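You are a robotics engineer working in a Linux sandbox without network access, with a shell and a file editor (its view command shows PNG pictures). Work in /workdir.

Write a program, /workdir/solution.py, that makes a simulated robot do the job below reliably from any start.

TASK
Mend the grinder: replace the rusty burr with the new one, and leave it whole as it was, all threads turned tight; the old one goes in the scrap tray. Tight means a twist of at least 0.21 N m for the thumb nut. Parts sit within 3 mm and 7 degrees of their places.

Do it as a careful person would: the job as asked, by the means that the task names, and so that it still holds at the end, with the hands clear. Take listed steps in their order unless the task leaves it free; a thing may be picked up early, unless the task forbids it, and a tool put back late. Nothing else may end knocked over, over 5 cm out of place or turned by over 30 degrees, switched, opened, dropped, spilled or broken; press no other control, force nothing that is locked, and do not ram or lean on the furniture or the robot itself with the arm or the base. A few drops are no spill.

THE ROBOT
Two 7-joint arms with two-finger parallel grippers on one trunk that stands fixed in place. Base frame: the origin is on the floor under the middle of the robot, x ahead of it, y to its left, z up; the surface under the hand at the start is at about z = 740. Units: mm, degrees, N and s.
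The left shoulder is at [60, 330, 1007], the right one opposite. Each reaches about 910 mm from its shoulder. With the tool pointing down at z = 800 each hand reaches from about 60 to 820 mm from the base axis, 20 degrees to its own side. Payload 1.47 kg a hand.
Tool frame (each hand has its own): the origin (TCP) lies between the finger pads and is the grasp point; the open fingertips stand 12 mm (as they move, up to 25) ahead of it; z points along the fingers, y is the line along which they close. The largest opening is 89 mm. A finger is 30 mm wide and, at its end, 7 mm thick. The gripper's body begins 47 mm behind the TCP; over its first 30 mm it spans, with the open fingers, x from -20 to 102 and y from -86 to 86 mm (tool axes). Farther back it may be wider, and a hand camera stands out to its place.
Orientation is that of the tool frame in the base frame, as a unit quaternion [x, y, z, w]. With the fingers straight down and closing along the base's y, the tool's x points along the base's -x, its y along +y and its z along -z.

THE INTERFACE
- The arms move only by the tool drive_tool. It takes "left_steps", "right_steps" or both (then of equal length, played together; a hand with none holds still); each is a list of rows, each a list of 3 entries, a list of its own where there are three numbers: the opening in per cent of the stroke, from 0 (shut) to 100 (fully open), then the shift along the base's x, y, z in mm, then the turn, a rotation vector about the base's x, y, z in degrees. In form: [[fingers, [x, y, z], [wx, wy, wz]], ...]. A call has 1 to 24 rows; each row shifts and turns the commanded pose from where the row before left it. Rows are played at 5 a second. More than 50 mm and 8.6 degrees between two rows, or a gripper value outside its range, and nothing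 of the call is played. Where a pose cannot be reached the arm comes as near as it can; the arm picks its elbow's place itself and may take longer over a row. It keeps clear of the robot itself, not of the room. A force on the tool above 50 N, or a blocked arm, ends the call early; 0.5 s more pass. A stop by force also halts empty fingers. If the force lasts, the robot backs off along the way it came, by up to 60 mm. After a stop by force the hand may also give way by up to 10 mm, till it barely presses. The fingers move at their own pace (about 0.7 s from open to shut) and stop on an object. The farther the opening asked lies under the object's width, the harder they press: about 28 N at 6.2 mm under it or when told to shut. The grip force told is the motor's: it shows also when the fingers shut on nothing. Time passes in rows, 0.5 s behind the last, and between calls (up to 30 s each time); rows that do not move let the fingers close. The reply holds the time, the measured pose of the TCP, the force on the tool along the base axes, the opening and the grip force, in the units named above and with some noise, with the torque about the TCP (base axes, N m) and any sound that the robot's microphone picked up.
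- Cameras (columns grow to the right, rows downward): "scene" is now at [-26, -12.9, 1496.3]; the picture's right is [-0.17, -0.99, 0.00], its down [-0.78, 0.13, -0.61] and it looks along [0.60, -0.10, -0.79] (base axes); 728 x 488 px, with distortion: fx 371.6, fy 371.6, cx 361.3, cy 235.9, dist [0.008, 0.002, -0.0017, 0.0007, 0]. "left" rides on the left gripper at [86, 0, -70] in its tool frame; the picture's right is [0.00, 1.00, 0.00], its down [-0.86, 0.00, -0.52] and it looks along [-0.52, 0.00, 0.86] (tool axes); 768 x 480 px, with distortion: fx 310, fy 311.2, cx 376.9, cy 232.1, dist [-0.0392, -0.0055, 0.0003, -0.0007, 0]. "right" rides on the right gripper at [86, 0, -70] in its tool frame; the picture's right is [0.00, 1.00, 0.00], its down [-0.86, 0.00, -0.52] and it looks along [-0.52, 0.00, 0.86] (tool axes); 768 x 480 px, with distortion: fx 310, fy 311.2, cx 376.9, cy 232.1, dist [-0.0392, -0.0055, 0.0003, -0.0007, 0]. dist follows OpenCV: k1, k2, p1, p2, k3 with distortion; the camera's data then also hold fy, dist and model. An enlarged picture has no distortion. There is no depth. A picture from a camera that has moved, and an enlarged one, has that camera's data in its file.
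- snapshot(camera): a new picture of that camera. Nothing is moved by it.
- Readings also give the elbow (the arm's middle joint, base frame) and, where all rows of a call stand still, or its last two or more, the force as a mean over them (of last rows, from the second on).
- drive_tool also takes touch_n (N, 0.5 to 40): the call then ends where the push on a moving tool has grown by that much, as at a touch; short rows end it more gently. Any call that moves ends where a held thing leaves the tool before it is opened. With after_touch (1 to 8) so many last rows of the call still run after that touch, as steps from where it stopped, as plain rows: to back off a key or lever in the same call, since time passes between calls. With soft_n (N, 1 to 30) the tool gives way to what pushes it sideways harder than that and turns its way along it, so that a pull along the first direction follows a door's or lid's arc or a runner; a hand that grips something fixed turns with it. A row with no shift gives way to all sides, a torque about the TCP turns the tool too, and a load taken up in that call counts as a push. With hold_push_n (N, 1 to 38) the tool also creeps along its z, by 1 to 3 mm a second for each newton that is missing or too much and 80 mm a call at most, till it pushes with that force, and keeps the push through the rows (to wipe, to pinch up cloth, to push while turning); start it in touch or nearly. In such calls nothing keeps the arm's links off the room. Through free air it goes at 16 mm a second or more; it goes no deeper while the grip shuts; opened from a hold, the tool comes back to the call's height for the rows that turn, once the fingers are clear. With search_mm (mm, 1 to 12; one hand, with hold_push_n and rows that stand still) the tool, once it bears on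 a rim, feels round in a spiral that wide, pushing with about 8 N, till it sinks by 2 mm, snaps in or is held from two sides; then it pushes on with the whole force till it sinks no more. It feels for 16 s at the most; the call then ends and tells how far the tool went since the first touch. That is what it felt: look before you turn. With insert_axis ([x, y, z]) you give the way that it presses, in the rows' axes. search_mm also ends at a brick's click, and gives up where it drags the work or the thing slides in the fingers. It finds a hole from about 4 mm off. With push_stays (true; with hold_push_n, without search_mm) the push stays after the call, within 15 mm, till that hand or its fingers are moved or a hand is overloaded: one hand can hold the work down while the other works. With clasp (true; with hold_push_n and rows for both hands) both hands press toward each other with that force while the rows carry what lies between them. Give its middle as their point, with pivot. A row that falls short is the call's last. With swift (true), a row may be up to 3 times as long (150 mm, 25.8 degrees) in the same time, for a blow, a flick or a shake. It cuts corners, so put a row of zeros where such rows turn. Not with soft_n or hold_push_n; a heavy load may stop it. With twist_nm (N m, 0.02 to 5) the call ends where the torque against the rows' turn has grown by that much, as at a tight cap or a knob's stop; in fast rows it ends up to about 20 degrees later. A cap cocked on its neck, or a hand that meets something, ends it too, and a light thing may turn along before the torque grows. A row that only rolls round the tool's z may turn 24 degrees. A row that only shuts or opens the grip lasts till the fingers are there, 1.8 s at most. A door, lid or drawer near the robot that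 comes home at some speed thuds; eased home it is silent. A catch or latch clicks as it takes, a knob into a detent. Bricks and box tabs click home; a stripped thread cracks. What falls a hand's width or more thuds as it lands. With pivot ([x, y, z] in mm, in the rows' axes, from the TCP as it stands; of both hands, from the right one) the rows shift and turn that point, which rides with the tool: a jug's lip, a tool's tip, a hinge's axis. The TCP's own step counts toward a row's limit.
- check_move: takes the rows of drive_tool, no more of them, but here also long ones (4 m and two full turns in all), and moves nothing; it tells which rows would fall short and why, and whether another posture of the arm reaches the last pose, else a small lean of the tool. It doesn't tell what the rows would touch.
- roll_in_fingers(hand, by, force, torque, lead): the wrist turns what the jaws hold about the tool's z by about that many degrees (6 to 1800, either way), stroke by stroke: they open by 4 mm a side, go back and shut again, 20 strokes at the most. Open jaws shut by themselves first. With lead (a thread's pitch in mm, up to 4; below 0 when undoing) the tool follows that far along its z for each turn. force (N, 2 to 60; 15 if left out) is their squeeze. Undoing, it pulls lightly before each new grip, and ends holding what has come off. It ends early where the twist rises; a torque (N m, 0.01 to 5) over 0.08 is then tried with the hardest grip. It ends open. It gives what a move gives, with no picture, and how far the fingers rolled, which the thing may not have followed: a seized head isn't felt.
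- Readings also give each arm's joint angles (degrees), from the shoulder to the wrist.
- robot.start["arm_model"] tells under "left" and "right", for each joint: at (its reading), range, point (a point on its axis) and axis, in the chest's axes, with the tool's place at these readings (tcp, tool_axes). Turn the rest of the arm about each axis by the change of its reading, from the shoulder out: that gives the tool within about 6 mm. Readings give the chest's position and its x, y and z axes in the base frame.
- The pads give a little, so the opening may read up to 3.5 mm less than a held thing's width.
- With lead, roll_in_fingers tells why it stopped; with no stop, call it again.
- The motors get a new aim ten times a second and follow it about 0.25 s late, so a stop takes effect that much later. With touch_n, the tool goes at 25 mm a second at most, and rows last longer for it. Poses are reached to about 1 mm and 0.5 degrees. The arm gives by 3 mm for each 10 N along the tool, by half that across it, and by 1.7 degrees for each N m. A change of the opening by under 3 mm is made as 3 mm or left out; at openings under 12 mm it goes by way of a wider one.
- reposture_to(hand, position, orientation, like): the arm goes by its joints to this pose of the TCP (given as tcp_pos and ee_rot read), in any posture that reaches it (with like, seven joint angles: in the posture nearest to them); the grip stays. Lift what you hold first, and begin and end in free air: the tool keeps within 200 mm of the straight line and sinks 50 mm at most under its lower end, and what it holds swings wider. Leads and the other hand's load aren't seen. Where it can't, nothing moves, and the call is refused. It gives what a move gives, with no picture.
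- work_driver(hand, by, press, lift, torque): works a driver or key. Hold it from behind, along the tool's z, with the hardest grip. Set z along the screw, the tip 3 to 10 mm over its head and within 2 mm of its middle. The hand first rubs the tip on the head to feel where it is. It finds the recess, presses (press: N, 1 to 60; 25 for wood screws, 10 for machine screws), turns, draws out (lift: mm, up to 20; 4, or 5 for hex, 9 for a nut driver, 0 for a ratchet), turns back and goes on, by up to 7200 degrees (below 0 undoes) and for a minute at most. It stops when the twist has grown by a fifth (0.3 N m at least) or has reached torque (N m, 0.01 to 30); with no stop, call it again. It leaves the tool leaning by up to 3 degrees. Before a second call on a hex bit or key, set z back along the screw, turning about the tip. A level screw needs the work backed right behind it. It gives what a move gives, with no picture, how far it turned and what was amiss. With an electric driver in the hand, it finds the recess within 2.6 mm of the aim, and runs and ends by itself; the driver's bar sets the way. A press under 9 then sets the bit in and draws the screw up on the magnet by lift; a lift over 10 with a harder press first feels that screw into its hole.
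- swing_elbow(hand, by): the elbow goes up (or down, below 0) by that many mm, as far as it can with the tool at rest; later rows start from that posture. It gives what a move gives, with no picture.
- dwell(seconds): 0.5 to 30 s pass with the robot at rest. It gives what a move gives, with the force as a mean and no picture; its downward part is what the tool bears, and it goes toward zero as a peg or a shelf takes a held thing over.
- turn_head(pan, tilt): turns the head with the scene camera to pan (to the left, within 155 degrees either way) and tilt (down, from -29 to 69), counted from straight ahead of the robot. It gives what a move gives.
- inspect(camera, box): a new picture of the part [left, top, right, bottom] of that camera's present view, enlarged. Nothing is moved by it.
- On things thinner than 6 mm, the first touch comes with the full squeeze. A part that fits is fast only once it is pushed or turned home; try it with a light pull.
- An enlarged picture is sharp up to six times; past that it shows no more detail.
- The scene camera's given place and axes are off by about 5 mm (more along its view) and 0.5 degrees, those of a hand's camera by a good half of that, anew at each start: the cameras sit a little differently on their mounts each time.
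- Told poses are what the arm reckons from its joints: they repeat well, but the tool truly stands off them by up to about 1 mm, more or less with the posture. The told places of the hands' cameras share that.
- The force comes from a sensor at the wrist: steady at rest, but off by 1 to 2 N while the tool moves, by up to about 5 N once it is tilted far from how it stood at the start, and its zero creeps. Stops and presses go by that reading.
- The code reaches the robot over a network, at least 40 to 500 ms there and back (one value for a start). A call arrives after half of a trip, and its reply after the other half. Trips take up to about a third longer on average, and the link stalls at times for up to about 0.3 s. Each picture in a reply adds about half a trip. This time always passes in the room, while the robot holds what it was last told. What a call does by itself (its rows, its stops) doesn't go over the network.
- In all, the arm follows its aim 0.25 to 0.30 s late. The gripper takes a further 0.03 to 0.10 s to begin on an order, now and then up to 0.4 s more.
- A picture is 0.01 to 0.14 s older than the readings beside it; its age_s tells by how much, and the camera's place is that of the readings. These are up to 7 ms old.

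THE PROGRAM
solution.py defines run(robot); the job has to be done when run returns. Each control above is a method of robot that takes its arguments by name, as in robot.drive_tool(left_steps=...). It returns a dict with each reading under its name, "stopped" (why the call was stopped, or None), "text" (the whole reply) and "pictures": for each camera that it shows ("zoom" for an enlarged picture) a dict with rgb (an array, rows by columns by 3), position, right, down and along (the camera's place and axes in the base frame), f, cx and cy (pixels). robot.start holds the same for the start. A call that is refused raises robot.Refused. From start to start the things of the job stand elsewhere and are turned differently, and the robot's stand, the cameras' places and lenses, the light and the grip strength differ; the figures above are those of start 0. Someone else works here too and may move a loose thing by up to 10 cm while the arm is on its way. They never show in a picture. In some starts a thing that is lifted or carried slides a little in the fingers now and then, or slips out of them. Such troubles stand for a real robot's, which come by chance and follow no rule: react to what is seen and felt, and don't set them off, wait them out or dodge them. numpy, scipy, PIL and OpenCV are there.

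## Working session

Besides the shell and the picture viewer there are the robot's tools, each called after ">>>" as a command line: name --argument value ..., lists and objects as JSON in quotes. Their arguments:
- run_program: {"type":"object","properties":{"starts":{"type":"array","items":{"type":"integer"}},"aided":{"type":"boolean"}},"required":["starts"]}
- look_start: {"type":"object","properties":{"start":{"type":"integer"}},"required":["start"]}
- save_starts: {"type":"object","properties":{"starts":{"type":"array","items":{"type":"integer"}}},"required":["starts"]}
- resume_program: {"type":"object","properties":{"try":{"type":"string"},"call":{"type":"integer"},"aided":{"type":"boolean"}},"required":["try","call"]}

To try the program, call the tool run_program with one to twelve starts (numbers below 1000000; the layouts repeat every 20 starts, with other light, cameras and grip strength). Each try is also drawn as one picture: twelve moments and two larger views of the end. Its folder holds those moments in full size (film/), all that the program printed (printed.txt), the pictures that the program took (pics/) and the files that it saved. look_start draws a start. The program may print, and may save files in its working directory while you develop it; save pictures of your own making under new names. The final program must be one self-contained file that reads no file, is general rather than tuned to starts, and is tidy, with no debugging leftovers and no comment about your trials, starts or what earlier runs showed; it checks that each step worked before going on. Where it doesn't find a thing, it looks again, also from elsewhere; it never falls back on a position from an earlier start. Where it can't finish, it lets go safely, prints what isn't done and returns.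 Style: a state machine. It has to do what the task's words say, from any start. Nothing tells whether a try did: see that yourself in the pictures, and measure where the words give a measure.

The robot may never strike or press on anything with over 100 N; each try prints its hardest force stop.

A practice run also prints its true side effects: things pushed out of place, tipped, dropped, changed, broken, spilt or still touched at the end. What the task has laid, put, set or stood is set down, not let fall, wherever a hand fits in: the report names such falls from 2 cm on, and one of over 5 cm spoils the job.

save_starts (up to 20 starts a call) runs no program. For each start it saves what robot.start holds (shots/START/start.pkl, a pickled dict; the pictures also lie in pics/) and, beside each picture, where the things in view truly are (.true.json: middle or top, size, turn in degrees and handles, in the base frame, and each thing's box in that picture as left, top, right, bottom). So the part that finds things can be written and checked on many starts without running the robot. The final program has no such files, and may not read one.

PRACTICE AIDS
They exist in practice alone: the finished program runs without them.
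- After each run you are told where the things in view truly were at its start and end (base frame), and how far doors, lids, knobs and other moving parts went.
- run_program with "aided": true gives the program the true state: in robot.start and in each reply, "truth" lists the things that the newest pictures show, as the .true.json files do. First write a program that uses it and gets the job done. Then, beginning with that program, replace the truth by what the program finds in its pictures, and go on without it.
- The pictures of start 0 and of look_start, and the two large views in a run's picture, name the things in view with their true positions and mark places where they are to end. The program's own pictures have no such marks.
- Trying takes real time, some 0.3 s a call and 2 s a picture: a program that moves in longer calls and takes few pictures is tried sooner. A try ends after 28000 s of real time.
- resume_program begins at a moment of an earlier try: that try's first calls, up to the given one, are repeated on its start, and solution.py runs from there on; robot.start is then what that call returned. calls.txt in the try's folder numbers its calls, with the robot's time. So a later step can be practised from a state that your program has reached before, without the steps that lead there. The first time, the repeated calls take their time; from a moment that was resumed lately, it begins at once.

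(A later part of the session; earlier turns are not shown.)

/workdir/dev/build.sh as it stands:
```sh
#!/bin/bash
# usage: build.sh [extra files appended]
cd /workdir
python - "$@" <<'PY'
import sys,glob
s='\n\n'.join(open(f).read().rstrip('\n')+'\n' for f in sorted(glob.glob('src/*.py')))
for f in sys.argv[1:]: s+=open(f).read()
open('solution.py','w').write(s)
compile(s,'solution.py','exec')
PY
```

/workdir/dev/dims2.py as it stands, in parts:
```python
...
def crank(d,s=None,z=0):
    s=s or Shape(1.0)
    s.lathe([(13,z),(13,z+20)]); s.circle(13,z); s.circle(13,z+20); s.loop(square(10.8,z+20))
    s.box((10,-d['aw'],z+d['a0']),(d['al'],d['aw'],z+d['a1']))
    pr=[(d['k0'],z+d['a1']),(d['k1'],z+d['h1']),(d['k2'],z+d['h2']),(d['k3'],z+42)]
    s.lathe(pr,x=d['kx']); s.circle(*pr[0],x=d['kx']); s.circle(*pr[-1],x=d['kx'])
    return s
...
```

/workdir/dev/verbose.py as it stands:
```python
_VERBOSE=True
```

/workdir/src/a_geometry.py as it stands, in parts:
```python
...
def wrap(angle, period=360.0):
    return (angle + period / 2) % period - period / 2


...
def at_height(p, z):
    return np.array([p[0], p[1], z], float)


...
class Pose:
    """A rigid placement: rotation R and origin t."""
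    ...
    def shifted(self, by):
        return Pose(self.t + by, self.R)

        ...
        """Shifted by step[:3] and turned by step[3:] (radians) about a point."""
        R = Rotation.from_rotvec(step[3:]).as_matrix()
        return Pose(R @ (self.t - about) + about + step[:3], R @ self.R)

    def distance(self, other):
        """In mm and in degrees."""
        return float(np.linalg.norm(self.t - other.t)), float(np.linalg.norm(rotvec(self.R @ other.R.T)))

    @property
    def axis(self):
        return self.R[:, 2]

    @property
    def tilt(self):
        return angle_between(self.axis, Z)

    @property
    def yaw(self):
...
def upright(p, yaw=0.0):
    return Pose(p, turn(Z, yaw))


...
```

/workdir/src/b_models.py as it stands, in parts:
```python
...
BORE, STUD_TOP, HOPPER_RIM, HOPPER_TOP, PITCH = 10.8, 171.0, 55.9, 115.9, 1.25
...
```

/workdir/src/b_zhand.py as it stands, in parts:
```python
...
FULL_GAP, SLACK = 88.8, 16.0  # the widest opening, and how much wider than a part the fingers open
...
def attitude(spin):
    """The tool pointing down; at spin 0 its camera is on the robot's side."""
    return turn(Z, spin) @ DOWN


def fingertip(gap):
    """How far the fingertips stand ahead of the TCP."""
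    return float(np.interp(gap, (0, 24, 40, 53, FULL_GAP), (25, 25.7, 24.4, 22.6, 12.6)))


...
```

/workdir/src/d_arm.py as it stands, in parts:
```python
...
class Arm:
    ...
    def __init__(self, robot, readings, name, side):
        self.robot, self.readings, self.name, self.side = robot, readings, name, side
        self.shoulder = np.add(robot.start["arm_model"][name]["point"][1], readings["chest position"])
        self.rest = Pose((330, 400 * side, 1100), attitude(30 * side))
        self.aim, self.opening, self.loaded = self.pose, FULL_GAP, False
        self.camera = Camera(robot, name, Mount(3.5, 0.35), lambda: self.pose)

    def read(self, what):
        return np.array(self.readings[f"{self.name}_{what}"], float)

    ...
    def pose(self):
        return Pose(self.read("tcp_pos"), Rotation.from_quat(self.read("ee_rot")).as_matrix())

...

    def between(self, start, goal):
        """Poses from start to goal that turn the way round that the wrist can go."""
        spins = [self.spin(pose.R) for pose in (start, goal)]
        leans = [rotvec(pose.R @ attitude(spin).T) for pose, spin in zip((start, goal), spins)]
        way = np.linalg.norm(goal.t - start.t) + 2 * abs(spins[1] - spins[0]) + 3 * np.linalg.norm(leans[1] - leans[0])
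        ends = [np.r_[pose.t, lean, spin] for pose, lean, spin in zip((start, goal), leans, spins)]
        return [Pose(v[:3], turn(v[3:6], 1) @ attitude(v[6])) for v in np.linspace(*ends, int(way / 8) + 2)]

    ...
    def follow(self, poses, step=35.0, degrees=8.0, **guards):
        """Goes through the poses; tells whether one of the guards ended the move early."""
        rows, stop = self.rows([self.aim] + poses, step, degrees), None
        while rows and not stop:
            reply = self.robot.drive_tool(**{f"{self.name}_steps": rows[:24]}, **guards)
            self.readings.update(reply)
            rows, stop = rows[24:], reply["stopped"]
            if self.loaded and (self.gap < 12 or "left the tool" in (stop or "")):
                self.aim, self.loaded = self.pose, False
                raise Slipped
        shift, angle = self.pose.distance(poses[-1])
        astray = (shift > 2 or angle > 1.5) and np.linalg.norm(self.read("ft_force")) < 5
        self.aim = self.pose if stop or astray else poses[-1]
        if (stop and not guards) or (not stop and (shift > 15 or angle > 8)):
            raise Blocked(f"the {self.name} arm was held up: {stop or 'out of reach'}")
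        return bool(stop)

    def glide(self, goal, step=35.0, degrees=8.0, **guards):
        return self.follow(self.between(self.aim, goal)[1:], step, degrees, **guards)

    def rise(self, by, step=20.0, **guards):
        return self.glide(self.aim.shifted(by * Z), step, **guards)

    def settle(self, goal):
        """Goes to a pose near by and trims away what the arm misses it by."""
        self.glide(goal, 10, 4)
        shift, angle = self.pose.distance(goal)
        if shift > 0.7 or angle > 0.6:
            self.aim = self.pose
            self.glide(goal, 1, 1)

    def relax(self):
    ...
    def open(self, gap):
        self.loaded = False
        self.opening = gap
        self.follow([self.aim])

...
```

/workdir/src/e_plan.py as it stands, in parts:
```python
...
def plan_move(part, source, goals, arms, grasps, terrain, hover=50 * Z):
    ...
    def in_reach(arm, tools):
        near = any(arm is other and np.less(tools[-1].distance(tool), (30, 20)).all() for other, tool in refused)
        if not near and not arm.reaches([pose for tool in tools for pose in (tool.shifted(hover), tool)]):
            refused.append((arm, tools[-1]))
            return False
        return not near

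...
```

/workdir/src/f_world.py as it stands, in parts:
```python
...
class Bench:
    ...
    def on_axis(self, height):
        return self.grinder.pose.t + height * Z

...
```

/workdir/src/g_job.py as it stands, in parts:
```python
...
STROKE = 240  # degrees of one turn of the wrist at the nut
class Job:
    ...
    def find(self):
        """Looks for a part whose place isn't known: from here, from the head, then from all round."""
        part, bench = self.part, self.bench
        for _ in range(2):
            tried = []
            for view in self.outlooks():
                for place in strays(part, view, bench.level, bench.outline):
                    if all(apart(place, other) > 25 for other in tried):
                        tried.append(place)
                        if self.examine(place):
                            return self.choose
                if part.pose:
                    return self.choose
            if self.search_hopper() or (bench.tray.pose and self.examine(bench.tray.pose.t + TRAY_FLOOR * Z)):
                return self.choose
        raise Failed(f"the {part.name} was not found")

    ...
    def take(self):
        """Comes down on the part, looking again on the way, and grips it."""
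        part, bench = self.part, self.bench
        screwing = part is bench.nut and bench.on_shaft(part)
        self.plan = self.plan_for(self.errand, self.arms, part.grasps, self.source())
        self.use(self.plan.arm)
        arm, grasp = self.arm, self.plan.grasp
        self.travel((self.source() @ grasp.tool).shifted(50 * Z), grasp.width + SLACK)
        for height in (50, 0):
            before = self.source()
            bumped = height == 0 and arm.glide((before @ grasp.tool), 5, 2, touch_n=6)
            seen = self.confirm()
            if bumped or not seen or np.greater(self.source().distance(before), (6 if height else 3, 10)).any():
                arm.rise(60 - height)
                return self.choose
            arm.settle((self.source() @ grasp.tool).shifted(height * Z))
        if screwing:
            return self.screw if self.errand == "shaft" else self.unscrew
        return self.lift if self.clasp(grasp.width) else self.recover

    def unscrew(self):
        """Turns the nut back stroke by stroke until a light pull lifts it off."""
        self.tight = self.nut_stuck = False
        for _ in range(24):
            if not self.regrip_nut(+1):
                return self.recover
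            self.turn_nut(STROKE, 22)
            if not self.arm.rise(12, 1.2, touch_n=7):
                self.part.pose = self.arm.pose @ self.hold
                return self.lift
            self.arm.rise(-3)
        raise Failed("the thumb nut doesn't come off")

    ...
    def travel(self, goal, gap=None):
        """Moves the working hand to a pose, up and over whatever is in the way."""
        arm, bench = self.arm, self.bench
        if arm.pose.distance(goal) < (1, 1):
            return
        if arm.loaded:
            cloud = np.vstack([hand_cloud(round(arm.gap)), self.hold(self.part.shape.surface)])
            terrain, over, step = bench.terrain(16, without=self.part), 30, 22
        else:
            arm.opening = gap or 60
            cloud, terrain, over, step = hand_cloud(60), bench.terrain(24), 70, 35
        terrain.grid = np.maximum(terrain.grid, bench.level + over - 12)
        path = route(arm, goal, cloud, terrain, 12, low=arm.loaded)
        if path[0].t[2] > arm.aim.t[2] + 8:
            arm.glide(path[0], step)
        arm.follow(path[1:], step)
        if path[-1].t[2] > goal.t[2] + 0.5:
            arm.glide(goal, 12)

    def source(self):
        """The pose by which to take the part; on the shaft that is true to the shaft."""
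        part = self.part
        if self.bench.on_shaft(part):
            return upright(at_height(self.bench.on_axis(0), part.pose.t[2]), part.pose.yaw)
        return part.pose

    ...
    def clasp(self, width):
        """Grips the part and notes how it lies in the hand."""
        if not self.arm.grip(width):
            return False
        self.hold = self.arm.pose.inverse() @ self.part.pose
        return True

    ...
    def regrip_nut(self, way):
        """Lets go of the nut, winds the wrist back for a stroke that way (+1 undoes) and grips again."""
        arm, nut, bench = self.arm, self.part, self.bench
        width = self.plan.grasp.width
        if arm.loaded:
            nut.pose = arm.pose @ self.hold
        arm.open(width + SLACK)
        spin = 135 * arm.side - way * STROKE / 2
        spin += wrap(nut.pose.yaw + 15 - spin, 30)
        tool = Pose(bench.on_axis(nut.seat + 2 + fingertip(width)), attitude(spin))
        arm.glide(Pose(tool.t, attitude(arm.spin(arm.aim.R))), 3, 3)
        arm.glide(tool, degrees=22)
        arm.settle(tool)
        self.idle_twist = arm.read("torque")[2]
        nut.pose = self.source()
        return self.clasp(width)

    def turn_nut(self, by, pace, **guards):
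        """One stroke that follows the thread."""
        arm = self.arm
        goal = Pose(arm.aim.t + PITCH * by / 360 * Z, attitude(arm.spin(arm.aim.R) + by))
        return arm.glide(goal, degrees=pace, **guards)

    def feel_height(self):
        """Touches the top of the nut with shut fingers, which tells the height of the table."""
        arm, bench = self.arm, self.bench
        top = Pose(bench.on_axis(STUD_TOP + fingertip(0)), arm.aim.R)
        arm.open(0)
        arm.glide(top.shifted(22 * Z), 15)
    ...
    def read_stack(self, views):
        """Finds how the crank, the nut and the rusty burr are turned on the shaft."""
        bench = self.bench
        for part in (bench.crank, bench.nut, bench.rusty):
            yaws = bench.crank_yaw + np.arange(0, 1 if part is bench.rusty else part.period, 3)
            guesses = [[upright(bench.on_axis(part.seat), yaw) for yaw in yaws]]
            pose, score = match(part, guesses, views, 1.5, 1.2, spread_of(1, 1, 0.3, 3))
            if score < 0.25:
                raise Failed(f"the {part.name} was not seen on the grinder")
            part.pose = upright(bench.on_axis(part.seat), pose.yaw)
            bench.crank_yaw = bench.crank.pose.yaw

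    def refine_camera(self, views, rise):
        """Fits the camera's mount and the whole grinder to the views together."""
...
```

>>> run_program --starts '[0]' --aided true

```text
start 0: the program ran to its end; ended at 229 s after 114 calls; force stops 0; side effects: none; picture: runs/015_start0/film.png
truly, at the start (base frame, mm): burr middle [603.0, 192.0, 768.0], turned -52.0 degrees; grinder crank middle [570.0, 2.0, 897.0], turned -90.0 degrees; thumb nut middle [570.0, 40.0, 903.0], turned -90.0 degrees; rusty burr middle [570.0, 40.0, 848.0], turned -90.0 degrees; scrap top [465.0, -223.0, 744.0], turned -60.0 degrees; scrap tray middle [465.0, -223.0, 751.0], turned -60.0 degrees
truly, at the end (base frame, mm): burr middle [603.0, 192.0, 768.0], turned -52.0 degrees; grinder crank middle [570.0, 2.0, 896.0], turned -90.0 degrees; thumb nut middle [570.0, 40.0, 911.0], turned -90.0 degrees; rusty burr middle [570.0, 40.0, 848.0], turned -90.0 degrees; scrap top [465.0, -223.0, 744.0], turned -60.0 degrees; scrap tray middle [465.0, -223.0, 751.0], turned -60.0 degrees
, -0.01] gap 44.9 J7 71.2
   #93  1 [571.6, 40.2, 920.5] F [-0.5, -0.5, -0.3] T [0.07, -0.08, 0.0] gap 44.9 J7 71.2
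   #94  11 [571.0, 39.8, 924.6] F [-0.6, -0.1, 0.0] T [0.01, -0.1, 0.0] gap 44.9 J7 -154.7
   #95  1 [571.2, 40.0, 923.8] F [-0.5, -0.1, 0.2] T [0.01, -0.08, 0.0] gap 44.9 J7 -154.6
   #96  1 [571.1, 40.1, 923.8] F [-0.5, -0.2, 0.2] T [0.04, -0.08, -0.01] gap 28.8 J7 -154.6
   #97  11 [570.3, 39.0, 924.5] F [-0.8, -1.3, -1.0] T [0.05, -0.11, -0.03] gap 28.8 J7 71.1
   #98 stopped in row 6 (left hand): the force on th 10 [570.3, 39.0, 924.5] F [-1.2, -1.4, 0.0] T [0.04, -0.09, 0.0] gap 28.8 J7 71.2
   #99  1 [570.3, 39.0, 924.5] F [-2.5, -2.5, 4.2] T [0.08, -0.02, 0.02] gap 28.8 J7 71.1
   #100  1 [570.3, 39.0, 924.5] F [-0.2, -0.2, 0.0] T [0.03, -0.04, 0.0] gap 44.9 J7 71.2
   #101  1 [571.6, 40.4, 920.5] F [-0.8, -0.1, -0.1] T [0.01, -0.12, 0.0] gap 44.9 J7 71.1
   #102  11 [570.3, 39.4, 924.1] F [-0.4, 0.2, -0.4] T [-0.03, -0.06, 0.0] gap 44.9 J7 -154.6
   #103  1 [570.6, 39.5, 924.2] F [-0.3, -0.1, -0.5] T [0.01, -0.05, 0.0] gap 44.9 J7 -154.3
   #104  1 [570.5, 39.4, 923.6] F [-0.4, -0.4, -0.1] T [0.05, -0.07, 0.0] gap 44.9 J7 -154.8
   #105  1 [570.4, 39.7, 923.5] F [-1.0, 0.2, 0.0] T [0.06, -0.11, -0.01] gap 28.8 J7 -154.8
   #106  11 [570.4, 39.5, 924.2] F [-0.8, -0.8, -0.2] T [0.13, -0.09, 0.0] gap 28.8 J7 70.8
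   #107  10 [570.3, 39.7, 936.9] F [-0.8, -0.2, -1.2] T [0.02, -0.11, -0.01] gap 28.8 J7 71.2
LIFT #107 t=212 cpu=28 left thumb nut table
   #108  6 [570.7, 40.3, 966.8] F [-0.5, -0.2, -0.7] T [0.03, -0.09, -0.01] gap 28.8 J7 72.4
CARRY #108 t=214 cpu=28 left thumb nut table
   m016 #109 measure_hold thumb nut 0.88 [570.0 38.8 945.4 yaw -89.8 tilt 0.3] mid [570.1  38.9 952.9] colour 1.00 TRUE [570.0, 40.0, 953.0] yaw -90.0 tilt 0 (0.5s)
Giving up: there is no way to move the thumb nut.
GIVE_UP #109 t=214 cpu=29 left thumb nut table
   #110 stopped in row 16 (left hand): the force on t 24 [570.6, 39.9, 924.3] F [-0.7, -0.3, -0.4] T [0.03, -0.09, 0.0] gap 28.8 J7 70.8
   #111  1 [570.6, 39.9, 924.3] F [-0.7, -0.3, -0.4] T [0.05, -0.1, 0.0] gap 44.9 J7 70.8
   #112  3 [570.6, 40.5, 974.6] F [-0.7, -0.3, -0.3] T [0.05, -0.11, 0.0] gap 44.9 J7 72.8
   #113  24 [371.0, 337.6, 1077.2] F [-0.7, -0.4, -1.0] T [0.05, -0.1, 0.0] gap 60.0 J7 -130.1
   #114  5 [329.8, 399.7, 1099.0] F [-0.4, -0.2, -0.2] T [0.02, -0.07, 0.0] gap 60.0 J7 -174.9
Not done: the rusty burr in the scrap tray, the new burr on the shaft, the thumb nut on and tight.
```

```bash
cd /workdir && head -130 runs/015_start0/printed.txt | cut -c1-210; ls runs/015_start0
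```

```text
SURVEY #0 t=0 cpu=1 left None None
   #1  6 [329.2, 399.8, 1100.3] F [-0.2, -0.1, 0.3] T [0.02, -0.03, 0.0] gap 88.8 J7 -122.5
   #2  8 [330.5, -400.2, 1100.3] F [0.1, -0.3, 0.3] T [0.05, 0.0, -0.01] gap 88.8 J7 -136.8
   m000 #4 sweep grinder 0.59 [573.5 34.6 740.1 yaw 1.7 tilt 0.0] mid [564.5  34.3 825.6] colour 1.00 (11.1s)
   m001 #4 sweep leaflet 0.73 [720.2 -21.8 740.0 yaw -1.7 tilt 0.0] mid [816.7 -24.8 872.5] colour 1.00 (1.3s)
   m002 #4 sweep scrap tray 0.67 [467.4 -230.2 740.0 yaw -59.6 tilt 0.0] mid [ 467.4 -230.2  751. ] colour 1.00 TRUE [465.0, -223.0, 751.0] yaw -60.0 tilt 0 (6.2s)
CALIBRATE #4 t=6 cpu=20 left None None
   #5  15 [573.3, 34.8, 991.9] F [-0.1, -0.1, -0.1] T [0.01, -0.01, -0.01] gap 60.0 J7 -137.0
   #7  23 [573.5, 34.4, 991.1] F [0.0, -0.2, -0.1] T [0.03, 0.01, 0.0] gap 60.0 J7 34.4
   #9  12 [573.2, 34.7, 966.2] F [0.1, 0.0, 0.1] T [0.0, 0.01, 0.0] gap 60.0 J7 -51.7
   m003 #10 align_camera hopper 0.87 [573.2 39.5 740.0 yaw 1.7 tilt 0.0] mid [573.2  39.5 836.7] colour 1.00 (0.2s)
   m004 #10 align_camera hopper 0.82 [564.6 40.8 740.0 yaw 1.7 tilt 0.0] mid [564.6  40.8 836.7] colour 1.00 (0.1s)
   m005 #10 read_stack crank 0.55 [568.9 40.2 876.1 yaw -90.0 tilt 0.1] mid [568.9   2.8 897. ] colour 1.00 TRUE [570.0, 2.0, 897.0] yaw -90.0 tilt 0 (2.0s)
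   m006 #10 read_stack thumb nut 0.76 [568.8 40.1 895.8 yaw -89.9 tilt 0.0] mid [568.8  40.1 903.3] colour 1.00 TRUE [570.0, 40.0, 903.0] yaw -90.0 tilt 0 (0.5s)
   m007 #10 read_stack rusty burr 0.28 [568.7 40.9 819.6 yaw -90.1 tilt 0.0] mid [568.7  40.9 847.6] colour 1.00 TRUE [570.0, 40.0, 848.0] yaw -90.0 tilt 0 (0.2s)
   camera right [-1.08  3.    1.6 ] [-0.25  0.36  0.21] grinder [568.85  40.11 739.68] hopper 0.86
   #11  1 [573.1, 34.8, 965.3] F [0.2, -0.1, 0.2] T [0.02, 0.02, 0.0] gap 0.0 J7 -51.7
   #12  1 [568.5, 40.6, 958.6] F [0.3, -0.3, 0.0] T [0.05, 0.04, -0.01] gap 0.0 J7 -51.1
   #13 stopped in row 17 (right hand): the force on  23 [568.6, 40.8, 936.2] F [-0.2, -0.5, 0.7] T [0.04, 0.01, 0.0] gap 0.0 J7 -52.1
   #14  2 [568.3, 40.8, 966.1] F [0.1, -0.2, -0.3] T [0.02, 0.02, -0.01] gap 0.0 J7 -51.3
   camera right [-1.1   2.72  2.04] [-0.25  0.36  0.2 ] grinder [568.85  40.11 740.2 ] hopper 0.86
   #15  15 [329.9, -401.0, 1099.3] F [0.1, 0.1, 0.0] T [-0.01, 0.03, 0.0] gap 60.5 J7 -122.4
   #16  13 [569.1, 39.6, 990.2] F [-0.6, -0.1, 0.0] T [0.0, -0.09, 0.0] gap 60.0 J7 -152.8
   #19  12 [569.3, 39.6, 965.4] F [-0.6, 0.3, 0.3] T [-0.04, -0.09, 0.0] gap 60.0 J7 -70.8
   m010 #20 align_camera hopper 0.86 [569.0 39.3 740.2 yaw 1.7 tilt 0.0] mid [569.   39.3 836.9] colour 1.00 (0.1s)
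   m011 #20 align_camera hopper 0.86 [569.0 39.3 740.2 yaw 1.7 tilt 0.0] mid [569.   39.3 836.9] colour 1.00 (0.1s)
   camera left [ 0.65 -1.8  -1.29] [-0.14 -0.1  -0.09] grinder [570.57  39.54 740.2 ] hopper 0.86
FIND #20 t=65 cpu=25 left new burr None
   #23  6 [594.2, 190.7, 880.0] F [-0.9, -0.2, 0.2] T [0.02, -0.13, 0.0] gap 60.0 J7 -117.9
   m013 #24 examine new burr 0.86 [604.1 192.0 740.3 yaw 38.1 tilt 0.1] mid [604.1 192.  768.3] colour 1.00 TRUE [603.0, 192.0, 768.0] yaw -52.0 tilt 0 (1.1s)
TAKE #24 t=70 cpu=27 left thumb nut table
   plan left from [571.  40. 925.] spin 75 lean 0 to [390.  70. 769.] spin 75 lean 0 goal [390.0 70.0 740.2 yaw -90.0 tilt 0.0] cost 0.4 (0.1s)
   #27  6 [570.3, 39.7, 974.9] F [-0.8, 0.1, 0.3] T [0.0, -0.11, 0.0] gap 44.9 J7 -97.8
   hopper trim [-0.15  0.13 -0.  ]
   m014 #28 confirm thumb nut 0.84 [570.4 39.7 896.1 yaw -89.8 tilt 0.2] mid [570.4  39.6 903.6] colour 1.00 TRUE [570.0, 40.0, 903.0] yaw -90.0 tilt 0 (0.3s)
   #29  1 [570.1, 39.2, 975.4] F [-1.0, 0.1, 0.3] T [-0.02, -0.15, 0.0] gap 44.9 J7 -97.9
   #30  1 [571.1, 38.8, 974.6] F [-0.5, 0.0, 0.2] T [0.0, -0.07, 0.0] gap 44.9 J7 -97.5
   #31  10 [570.8, 38.7, 925.2] F [-0.4, -0.2, 0.0] T [0.03, -0.06, 0.01] gap 44.9 J7 -99.4
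   hopper trim [0.44 0.16 0.  ]
   m015 #32 confirm thumb nut 0.81 [570.9 39.8 896.1 yaw -89.8 tilt 0.4] mid [570.9  39.8 903.6] colour 1.00 TRUE [570.0, 40.0, 903.0] yaw -90.0 tilt 0 (0.3s)
   #33  1 [570.8, 39.5, 924.8] F [-0.7, 0.2, 0.1] T [-0.03, -0.1, 0.0] gap 44.9 J7 -99.4
UNSCREW #33 t=82 cpu=28 left thumb nut table
   #34  1 [571.0, 40.0, 924.9] F [-0.3, 0.1, 0.0] T [-0.01, -0.05, 0.0] gap 44.9 J7 -99.5
   #35  1 [571.1, 40.0, 922.9] F [-0.4, -0.1, 0.2] T [0.01, -0.06, 0.0] gap 44.9 J7 -99.5
   #36  3 [571.1, 39.1, 923.3] F [-0.6, 0.1, 0.3] T [-0.03, -0.09, 0.0] gap 44.9 J7 -155.2
   #37  1 [571.2, 39.3, 923.2] F [-0.5, 0.1, -0.1] T [-0.01, -0.07, 0.0] gap 44.9 J7 -155.0
   #38  1 [571.2, 40.0, 923.5] F [0.0, 0.0, -0.1] T [0.05, -0.08, -0.01] gap 28.8 J7 -155.0
   #39  11 [570.3, 39.2, 924.1] F [-4.3, 0.4, -0.1] T [0.04, -0.12, -0.02] gap 28.8 J7 71.1
   #40 stopped in row 5 (left hand): the force on th 10 [570.3, 39.2, 924.1] F [-2.3, 0.1, -0.1] T [0.0, -0.1, 0.03] gap 28.8 J7 71.1
   #41  1 [570.3, 39.2, 924.1] F [-6.3, -0.3, 4.5] T [0.05, -0.06, 0.03] gap 28.8 J7 71.0
   #42  1 [570.3, 39.2, 924.2] F [-0.7, -0.2, 0.1] T [0.03, -0.1, 0.0] gap 45.3 J7 71.0
   #43  1 [571.7, 40.2, 920.6] F [-0.3, 0.5, -0.1] T [-0.06, -0.05, 0.0] gap 45.3 J7 71.2
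   #44  11 [570.7, 39.5, 923.8] F [-0.3, -0.1, -0.2] T [0.01, -0.06, 0.0] gap 45.3 J7 -155.0
   #45  1 [570.7, 40.4, 923.7] F [-0.6, 0.0, 0.0] T [0.0, -0.1, 0.0] gap 45.3 J7 -154.8
   #46  1 [570.8, 40.1, 923.7] F [0.1, -0.6, -0.2] T [0.1, -0.12, 0.0] gap 28.8 J7 -154.8
   #47  11 [570.2, 39.2, 924.6] F [-2.6, -1.6, -0.3] T [-0.01, -0.35, 0.0] gap 28.8 J7 70.7
   #48 stopped in row 5 (left hand): the force on th 10 [570.2, 39.2, 924.6] F [-1.4, -1.3, 0.0] T [0.01, -0.12, -0.01] gap 28.8 J7 70.8
   #49  1 [570.2, 39.3, 924.6] F [-2.7, -2.2, 4.6] T [0.05, -0.06, 0.03] gap 28.8 J7 70.7
   #50  1 [570.2, 39.2, 924.6] F [-0.8, 0.1, -0.2] T [-0.02, -0.12, 0.01] gap 45.3 J7 70.8
   #51  1 [571.8, 40.8, 920.6] F [-0.4, -0.2, -0.1] T [0.03, -0.07, 0.0] gap 45.3 J7 70.9
   #52  11 [570.7, 39.7, 923.9] F [-0.3, 0.2, 0.0] T [-0.04, -0.06, 0.0] gap 45.3 J7 -155.6
   #53  1 [570.7, 39.8, 923.6] F [-0.5, 0.3, 0.0] T [-0.04, -0.09, -0.01] gap 45.3 J7 -155.3
   #54  1 [570.7, 39.8, 923.7] F [-0.1, 0.0, -0.1] T [0.02, -0.1, -0.02] gap 28.8 J7 -155.3
   #55  11 [570.4, 39.6, 924.5] F [-0.6, 0.4, -0.1] T [-0.03, -0.06, 0.02] gap 28.8 J7 70.7
   #56 stopped in row 5 (left hand): the force on th 10 [570.5, 39.6, 924.5] F [-1.3, 0.3, 0.1] T [-0.03, -0.07, 0.02] gap 28.8 J7 70.7
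   #57  1 [570.5, 39.6, 924.4] F [-2.4, 0.4, 4.4] T [-0.02, 0.01, 0.03] gap 28.8 J7 70.7
   #58  1 [570.5, 39.6, 924.5] F [-0.4, 0.2, 0.0] T [-0.03, -0.06, 0.0] gap 45.3 J7 70.7
   #59  1 [570.7, 39.4, 920.3] F [-0.3, 0.1, -0.1] T [-0.02, -0.05, 0.0] gap 45.3 J7 70.8
   #60  11 [570.8, 39.7, 923.6] F [-0.9, -0.4, -0.1] T [0.03, -0.12, 0.0] gap 45.3 J7 -155.3
   #61  1 [571.2, 40.3, 923.7] F [-0.5, 0.2, 0.1] T [-0.04, -0.07, 0.0] gap 45.3 J7 -155.3
   #62  1 [571.2, 40.0, 923.7] F [0.0, -1.0, 0.1] T [-0.02, -0.11, 0.0] gap 28.8 J7 -155.3
   #63  11 [570.3, 39.2, 924.5] F [-1.0, -1.8, -1.8] T [-0.01, -0.11, 0.0] gap 28.8 J7 71.0
   #64 stopped in row 6 (left hand): the force on th 10 [570.3, 39.2, 924.5] F [-1.5, -1.2, -0.2] T [0.03, -0.09, 0.01] gap 28.8 J7 71.0
   #65  1 [570.3, 39.3, 924.5] F [-2.6, -2.3, 4.0] T [0.06, -0.03, 0.02] gap 28.8 J7 70.9
   #66  1 [570.3, 39.3, 924.5] F [-0.5, -0.2, -0.3] T [0.03, -0.09, 0.0] gap 45.3 J7 71.0
   #67  1 [571.7, 40.6, 920.2] F [-0.6, 0.0, -0.4] T [0.01, -0.09, 0.0] gap 45.3 J7 70.8
   #68  11 [570.5, 39.2, 924.2] F [-0.4, -0.1, 0.0] T [0.02, -0.06, 0.0] gap 45.3 J7 -155.4
   #69  1 [570.6, 39.5, 924.3] F [-0.4, -0.2, -0.1] T [0.03, -0.06, 0.0] gap 45.3 J7 -155.1
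   #70  1 [570.5, 39.3, 923.0] F [-0.2, -0.3, 0.2] T [0.03, -0.04, 0.0] gap 45.3 J7 -155.1
   #71  1 [570.5, 39.7, 923.1] F [-0.4, -0.3, 0.5] T [0.14, -0.08, -0.02] gap 28.8 J7 -155.3
   #72  11 [570.3, 39.8, 923.9] F [-0.9, 0.4, -0.1] T [0.04, -0.09, -0.02] gap 28.8 J7 71.1
   #73 stopped in row 5 (left hand): the force on th 10 [570.3, 39.8, 923.9] F [-1.0, -0.2, -1.5] T [0.05, -0.06, 0.03] gap 28.8 J7 71.0
   #74  1 [570.3, 39.8, 923.9] F [-2.5, -0.1, 4.3] T [0.07, -0.01, 0.03] gap 28.8 J7 71.0
   #75  1 [570.3, 39.8, 923.9] F [-0.6, -0.2, 0.0] T [0.02, -0.09, 0.0] gap 44.9 J7 71.1
   #76  1 [571.5, 39.4, 920.7] F [-0.8, 0.0, 0.1] T [-0.01, -0.12, 0.01] gap 44.9 J7 71.0
   #77  11 [570.3, 39.6, 924.1] F [-0.2, -0.4, 0.0] T [0.06, -0.03, 0.01] gap 44.9 J7 -155.0
   #78  1 [570.2, 39.7, 923.9] F [-0.3, -0.3, -0.1] T [0.05, -0.05, 0.0] gap 44.9 J7 -154.7
   #79  1 [570.2, 39.7, 924.0] F [-0.4, -0.3, 0.0] T [0.04, -0.06, 0.0] gap 44.9 J7 -154.7
   #80  1 [570.2, 39.9, 924.0] F [-0.7, 0.5, 0.0] T [0.03, -0.03, 0.0] gap 28.8 J7 -154.7
   #81  11 [570.5, 39.9, 924.8] F [-1.0, 0.7, -0.3] T [0.03, -0.09, -0.03] gap 28.8 J7 71.2
   #82 stopped in row 5 (left hand): the force on th 10 [570.5, 39.9, 924.8] F [-1.2, -0.1, -1.6] T [0.04, -0.09, 0.02] gap 28.8 J7 71.1
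   #83  1 [570.5, 39.9, 924.8] F [-2.7, 0.1, 4.1] T [0.04, -0.05, 0.02] gap 28.8 J7 71.1
   #84  1 [570.5, 40.0, 924.8] F [-0.7, -0.1, -0.1] T [0.02, -0.11, 0.0] gap 44.9 J7 71.2
   #85  1 [571.3, 39.9, 921.2] F [-0.3, -0.1, -0.1] T [0.01, -0.06, 0.0] gap 44.9 J7 71.3
   #86  11 [570.8, 39.7, 923.2] F [-0.5, 0.1, 0.1] T [0.0, -0.08, -0.01] gap 44.9 J7 -154.8
   #87  1 [570.7, 39.6, 922.9] F [-0.4, -0.1, -0.1] T [0.02, -0.06, -0.01] gap 45.3 J7 -154.6
   #88  1 [570.7, 39.8, 923.0] F [-3.6, 0.9, 1.0] T [0.04, -0.09, -0.01] gap 28.8 J7 -154.5
   #89  11 [570.2, 39.5, 923.5] F [-4.0, 1.2, 0.1] T [0.08, -0.09, -0.03] gap 28.8 J7 71.4
   #90 stopped in row 5 (left hand): the force on th 10 [570.2, 39.5, 923.5] F [-1.6, 0.0, -0.2] T [0.1, -0.06, 0.02] gap 28.8 J7 71.3
   #91  1 [570.3, 39.5, 923.5] F [-5.8, 0.8, 4.3] T [0.12, 0.01, 0.03] gap 28.8 J7 71.2
   #92  1 [570.2, 39.5, 923.5] F [-0.6, -0.5, -0.2] T [0.08, -0.08, -0.01] gap 44.9 J7 71.2
   #93  1 [571.6, 40.2, 920.5] F [-0.5, -0.5, -0.3] T [0.07, -0.08, 0.0] gap 44.9 J7 71.2
   #94  11 [571.0, 39.8, 924.6] F [-0.6, -0.1, 0.0] T [0.01, -0.1, 0.0] gap 44.9 J7 -154.7
   #95  1 [571.2, 40.0, 923.8] F [-0.5, -0.1, 0.2] T [0.01, -0.08, 0.0] gap 44.9 J7 -154.6
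   #96  1 [571.1, 40.1, 923.8] F [-0.5, -0.2, 0.2] T [0.04, -0.08, -0.01] gap 28.8 J7 -154.6
   #97  11 [570.3, 39.0, 924.5] F [-0.8, -1.3, -1.0] T [0.05, -0.11, -0.03] gap 28.8 J7 71.1
   #98 stopped in row 6 (left hand): the force on th 10 [570.3, 39.0, 924.5] F [-1.2, -1.4, 0.0] T [0.04, -0.09, 0.0] gap 28.8 J7 71.2
   #99  1 [570.3, 39.0, 924.5] F [-2.5, -2.5, 4.2] T [0.08, -0.02, 0.02] gap 28.8 J7 71.1
   #100  1 [570.3, 39.0, 924.5] F [-0.2, -0.2, 0.0] T [0.03, -0.04, 0.0] gap 44.9 J7 71.2
   #101  1 [571.6, 40.4, 920.5] F [-0.8, -0.1, -0.1] T [0.01, -0.12, 0.0] gap 44.9 J7 71.1
   #102  11 [570.3, 39.4, 924.1] F [-0.4, 0.2, -0.4] T [-0.03, -0.06, 0.0] gap 44.9 J7 -154.6
   #103  1 [570.6, 39.5, 924.2] F [-0.3, -0.1, -0.5] T [0.01, -0.05, 0.0] gap 44.9 J7 -154.3
   #104  1 [570.5, 39.4, 923.6] F [-0.4, -0.4, -0.1] T [0.05, -0.07, 0.0] gap 44.9 J7 -154.8
   #105  1 [570.4, 39.7, 923.5] F [-1.0, 0.2, 0.0] T [0.06, -0.11, -0.01] gap 28.8 J7 -154.8
   #106  11 [570.4, 39.5, 924.2] F [-0.8, -0.8, -0.2] T [0.13, -0.09, 0.0] gap 28.8 J7 70.8
   #107  10 [570.3, 39.7, 936.9] F [-0.8, -0.2, -1.2] T [0.02, -0.11, -0.01] gap 28.8 J7 71.2
LIFT #107 t=212 cpu=28 left thumb nut table
   #108  6 [570.7, 40.3, 966.8] F [-0.5, -0.2, -0.7] T [0.03, -0.09, -0.01] gap 28.8 J7 72.4
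CARRY #108 t=214 cpu=28 left thumb nut table
   m016 #109 measure_hold thumb nut 0.88 [570.0 38.8 945.4 yaw -89.8 tilt 0.3] mid [570.1  38.9 952.9] colour 1.00 TRUE [570.0, 40.0, 953.0] yaw -90.0 tilt 0 (0.5s)
Giving up: there is no way to move the thumb nut.
GIVE_UP #109 t=214 cpu=29 left thumb nut table
   #110 stopped in row 16 (left hand): the force on t 24 [570.6, 39.9, 924.3] F [-0.7, -0.3, -0.4] T [0.03, -0.09, 0.0] gap 28.8 J7 70.8
   #111  1 [570.6, 39.9, 924.3] F [-0.7, -0.3, -0.4] T [0.05, -0.1, 0.0] gap 44.9 J7 70.8
   #112  3 [570.6, 40.5, 974.6] F [-0.7, -0.3, -0.3] T [0.05, -0.11, 0.0] gap 44.9 J7 72.8
   #113  24 [371.0, 337.6, 1077.2] F [-0.7, -0.4, -1.0] T [0.05, -0.1, 0.0] gap 60.0 J7 -130.1
   #114  5 [329.8, 399.7, 1099.0] F [-0.4, -0.2, -0.2] T [0.02, -0.07, 0.0] gap 60.0 J7 -174.9
Not done: the rusty burr in the scrap tray, the new burr on the shaft, the thumb nut on and tight.
calls.txt
cases.pkl
film
film.png
m000_sweep.jpg
m001_sweep.jpg
m002_sweep.jpg
m003_align_camera.jpg
m004_align_camera.jpg
m005_read_stack.jpg
m006_read_stack.jpg
m007_read_stack.jpg
m008_calib.jpg
m009_calib.jpg
m010_align_camera.jpg
m011_align_camera.jpg
m012_calib.jpg
m013_examine.jpg
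m014_confirm.jpg
m015_confirm.jpg
m016_measure_hold.jpg
pics
printed.txt
solution.py
```

```bash
cd /workdir && python - <<'EOF'
def sub(f,*pairs):
    s=open(f).read()
    for a,b in zip(pairs[::2],pairs[1::2]):
        assert s.count(a)==1,(s.count(a),a)
        s=s.replace(a,b)
    open(f,'w').write(s)
open('dev/sub.py','w').write('''def sub(f,*pairs):
    f='/workdir/'+f
    s=open(f).read()
    for a,b in zip(pairs[::2],pairs[1::2]):
        assert s.count(a)==1,(s.count(a),a)
        s=s.replace(a,b)
    open(f,'w').write(s)
''')
sub('src/a_geometry.py','''    @property
    def axis(self):''','''    def near(self, other, mm, degrees):
        shift, angle = self.distance(other)
        return shift < mm and angle < degrees

    @property
    def axis(self):''')
sub('src/e_plan.py',"np.less(tools[-1].distance(tool), (30, 20)).all()","tools[-1].near(tool, 30, 20)")
sub('src/d_arm.py',"attitude(30 * side)","attitude(60 * side)",
'''        shift, angle = self.pose.distance(poses[-1])
        astray = (shift > 2 or angle > 1.5) and np.linalg.norm(self.read("ft_force")) < 5
''','''        astray = not self.pose.near(poses[-1], 2.5, 2) and np.linalg.norm(self.read("ft_force")) < 3
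''',"(not stop and (shift > 15 or angle > 8))","not (stop or self.pose.near(poses[-1], 15, 8))",
'''        shift, angle = self.pose.distance(goal)
        if shift > 0.7 or angle > 0.6:
            self.aim = self.pose
            self.glide(goal, 1, 1)
''','''        for _ in range(2):
            if self.pose.near(goal, 0.8, 0.7):
                return
            self.aim = self.between(self.pose, goal, 4)[1]
            self.glide(goal, 0.5, 0.5)
''',"def between(self, start, goal):","def between(self, start, goal, least=2):","int(way / 8) + 2)]","int(way / 8) + least)]")
sub('src/g_job.py',"if arm.pose.distance(goal) < (1, 1):","if arm.pose.near(goal, 2, 2):",
"np.greater(self.source().distance(before), (6 if height else 3, 10)).any()","not self.source().near(before, 6 if height else 3, 10)",
"            arm.settle((self.source() @ grasp.tool).shifted(height * Z))\n","""            tool = (self.source() @ grasp.tool).shifted(height * Z)
            if not arm.pose.near(tool, 1.2, 1.2):
                arm.glide(tool, 3, 3)
""",
'''            if not self.arm.rise(12, 1.2, touch_n=7):
                self.part.pose = self.arm.pose @ self.hold
                return self.lift
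            self.arm.rise(-3)
''','''            if not self.arm.rise(10, 1.2, touch_n=6):
                self.part.pose = self.arm.pose @ self.hold
                return self.lift
''',
'''        if arm.loaded:
            nut.pose = arm.pose @ self.hold
        arm.open(width + SLACK)
        spin = 135 * arm.side - way * STROKE / 2
        spin += wrap(nut.pose.yaw + 15 - spin, 30)
        tool = Pose(bench.on_axis(nut.seat + 2 + fingertip(width)), attitude(spin))
        arm.glide(Pose(tool.t, attitude(arm.spin(arm.aim.R))), 3, 3)
        arm.glide(tool, degrees=22)
        arm.settle(tool)
        self.idle_twist = arm.read("torque")[2]
        nut.pose = self.source()
        return self.clasp(width)

    def turn_nut(self, by, pace, **guards):
        """One stroke that follows the thread."""
        arm = self.arm
        goal = Pose(arm.aim.t + PITCH * by / 360 * Z, attitude(arm.spin(arm.aim.R) + by))
        return arm.glide(goal, degrees=pace, **guards)
''','''        arm.open(width + SLACK)
        nut.pose = self.source()
        spin = 135 * arm.side - way * STROKE / 2
        spin += wrap(nut.pose.yaw + 15 - spin, 30)
        tool = Pose(nut.pose.t + (3.5 + fingertip(width)) * Z, attitude(spin))
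        rolled = Pose(tool.t, attitude(arm.spin(arm.aim.R)))
        if not arm.aim.near(rolled, 0.5, 0.5):
            arm.glide(rolled, 3, 3)
        arm.glide(tool, degrees=22)
        self.idle_twist = arm.read("torque")[2]
        return self.clasp(width)

    def turn_nut(self, by, pace, **guards):
        """One stroke that follows the thread; tells whether a guard ended it early."""
        arm, nut = self.arm, self.part
        spin = arm.spin(arm.aim.R)
        stopped = arm.glide(Pose(arm.aim.t + PITCH * by / 360 * Z, attitude(spin + by)), degrees=pace, **guards)
        turned = arm.spin(arm.aim.R) - spin
        height = max(nut.pose.t[2] + PITCH * turned / 360, self.bench.on_axis(nut.seat)[2])
        nut.pose = upright(at_height(nut.pose.t, height), nut.pose.yaw + turned)
        return stopped
''',
'''        for part in (bench.crank, bench.nut, bench.rusty):
            yaws = bench.crank_yaw + np.arange(0, 1 if part is bench.rusty else part.period, 3)
            guesses = [[upright(bench.on_axis(part.seat), yaw) for yaw in yaws]]
''','''        for part in (bench.crank, bench.nut):
            guesses = [[upright(bench.on_axis(part.seat), yaw) for yaw in range(0, part.period, 3)]]
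''','''            bench.crank_yaw = bench.crank.pose.yaw
''','''        bench.crank_yaw = bench.crank.pose.yaw
        bench.rusty.pose = upright(bench.on_axis(bench.rusty.seat), bench.crank_yaw)
''',"Finds how the crank, the nut and the rusty burr are turned on the shaft.","Finds how the crank and the nut are turned; the shaft and the burr go with the crank.")
EOF
dev/build.sh dev/hook.py dev/verbose.py
```

```text
(no output)
```

>>> run_program --starts '[0]' --aided true

```text
start 0: the program ran to its end; ended at 514 s after 293 calls; force stops 0; side effects: none; picture: runs/016_start0/film.png
truly, at the start (base frame, mm): burr middle [603.0, 192.0, 768.0], turned -52.0 degrees; grinder crank middle [570.0, 2.0, 897.0], turned -90.0 degrees; thumb nut middle [570.0, 40.0, 903.0], turned -90.0 degrees; rusty burr middle [570.0, 40.0, 848.0], turned -90.0 degrees; scrap top [465.0, -223.0, 744.0], turned -60.0 degrees; scrap tray middle [465.0, -223.0, 751.0], turned -60.0 degrees
truly, at the end (base frame, mm): 
[-0.4, -0.7, -0.2] T [0.1, -0.06, 0.0] gap 60.0 J7 -117.3
   #270  4 [477.5, 54.6, 940.8] F [-0.4, -0.4, 0.1] T [0.08, -0.07, 0.0] gap 60.5 J7 -119.6
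FIND #270 t=480 cpu=64 left thumb nut None
   #273  7 [492.5, 96.0, 888.0] F [-0.7, -0.6, -0.4] T [0.08, -0.11, -0.01] gap 60.0 J7 -75.0
   m051 #274 examine thumb nut 0.70 [489.3 97.9 740.1 yaw -3.8 tilt 0.8] mid [489.2  97.8 747.6] colour 1.00 TRUE [490.0, 99.0, 747.0] yaw -65.0 tilt 180 (0.6s)
TAKE #274 t=483 cpu=65 left thumb nut shaft
   #275 right hand would fall short: row 13, 14, 15, 16 (row 13: the arm would meet the other arm; short by 17.0 mm and 1.0 degrees; no clear posture reaches the last pose from h
   plan left from [489.  98. 775.] spin -19 lean 1 to [570.  40. 931.] spin 15 lean 0 goal [570.2 40.1 896.2 yaw 30.1 tilt 0.0] cost 2.9 (0.1s)
   #278  7 [489.6, 97.1, 888.6] F [-0.4, -0.9, -0.6] T [0.14, -0.07, 0.0] gap 45.3 J7 -126.4
   #279  6 [489.1, 97.1, 824.6] F [-0.9, -0.9, -0.2] T [0.13, -0.13, 0.0] gap 45.3 J7 -124.5
   m052 #280 confirm thumb nut 0.61 [488.9 99.3 740.1 yaw -4.6 tilt 1.3] mid [488.8  99.2 747.6] colour 1.00 TRUE [490.0, 99.0, 747.0] yaw -65.0 tilt 180 (0.4s)
   #281  1 [488.6, 98.1, 824.5] F [-0.7, -0.5, -0.2] T [0.07, -0.11, 0.0] gap 45.3 J7 -125.3
   #282  10 [488.5, 98.5, 774.7] F [-0.5, -0.6, 0.0] T [0.1, -0.08, 0.01] gap 45.3 J7 -124.0
   m053 #283 confirm thumb nut 0.52 [488.4 99.6 740.0 yaw -4.8 tilt 2.2] mid [488.1  99.6 747.5] colour 1.00 TRUE [490.0, 99.0, 747.0] yaw -65.0 tilt 180 (0.3s)
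   #284  1 [487.4, 98.9, 775.0] F [-0.4, -0.6, -0.1] T [0.08, -0.07, 0.01] gap 45.3 J7 -123.3
   #285  1 [487.8, 99.1, 776.0] F [-0.4, -0.1, 2.5] T [0.13, -0.04, 0.0] gap 19.1 J7 -123.3
RECOVER #285 t=497 cpu=65 left thumb nut shaft
   #286  1 [487.7, 99.2, 774.6] F [-0.7, -0.7, 0.0] T [0.11, -0.1, 0.01] gap 60.0 J7 -123.3
   #288  9 [487.3, 99.7, 939.0] F [-0.7, -0.6, -0.3] T [0.09, -0.12, 0.0] gap 60.0 J7 -127.9
FIND #288 t=505 cpu=65 left thumb nut None
   #291  10 [492.9, 98.5, 887.9] F [-0.6, -0.6, -0.2] T [0.1, -0.1, 0.0] gap 60.0 J7 -56.6
   m054 #292 examine thumb nut 0.72 [490.5 98.3 755.4 yaw -156.6 tilt 179.3] mid [490.6  98.4 747.9] colour 1.00 TRUE [490.0, 98.0, 748.0] yaw -66.0 tilt 179 (0.6s)
TAKE #292 t=509 cpu=66 left thumb nut shaft
Giving up: there is no way to move the thumb nut.
GIVE_UP #292 t=509 cpu=67 left thumb nut shaft
   #293  12 [329.4, 399.3, 1099.8] F [-1.1, -0.4, -0.5] T [0.05, -0.16, 0.0] gap 60.0 J7 -76.6
Not done: the thumb nut on and tight.
```

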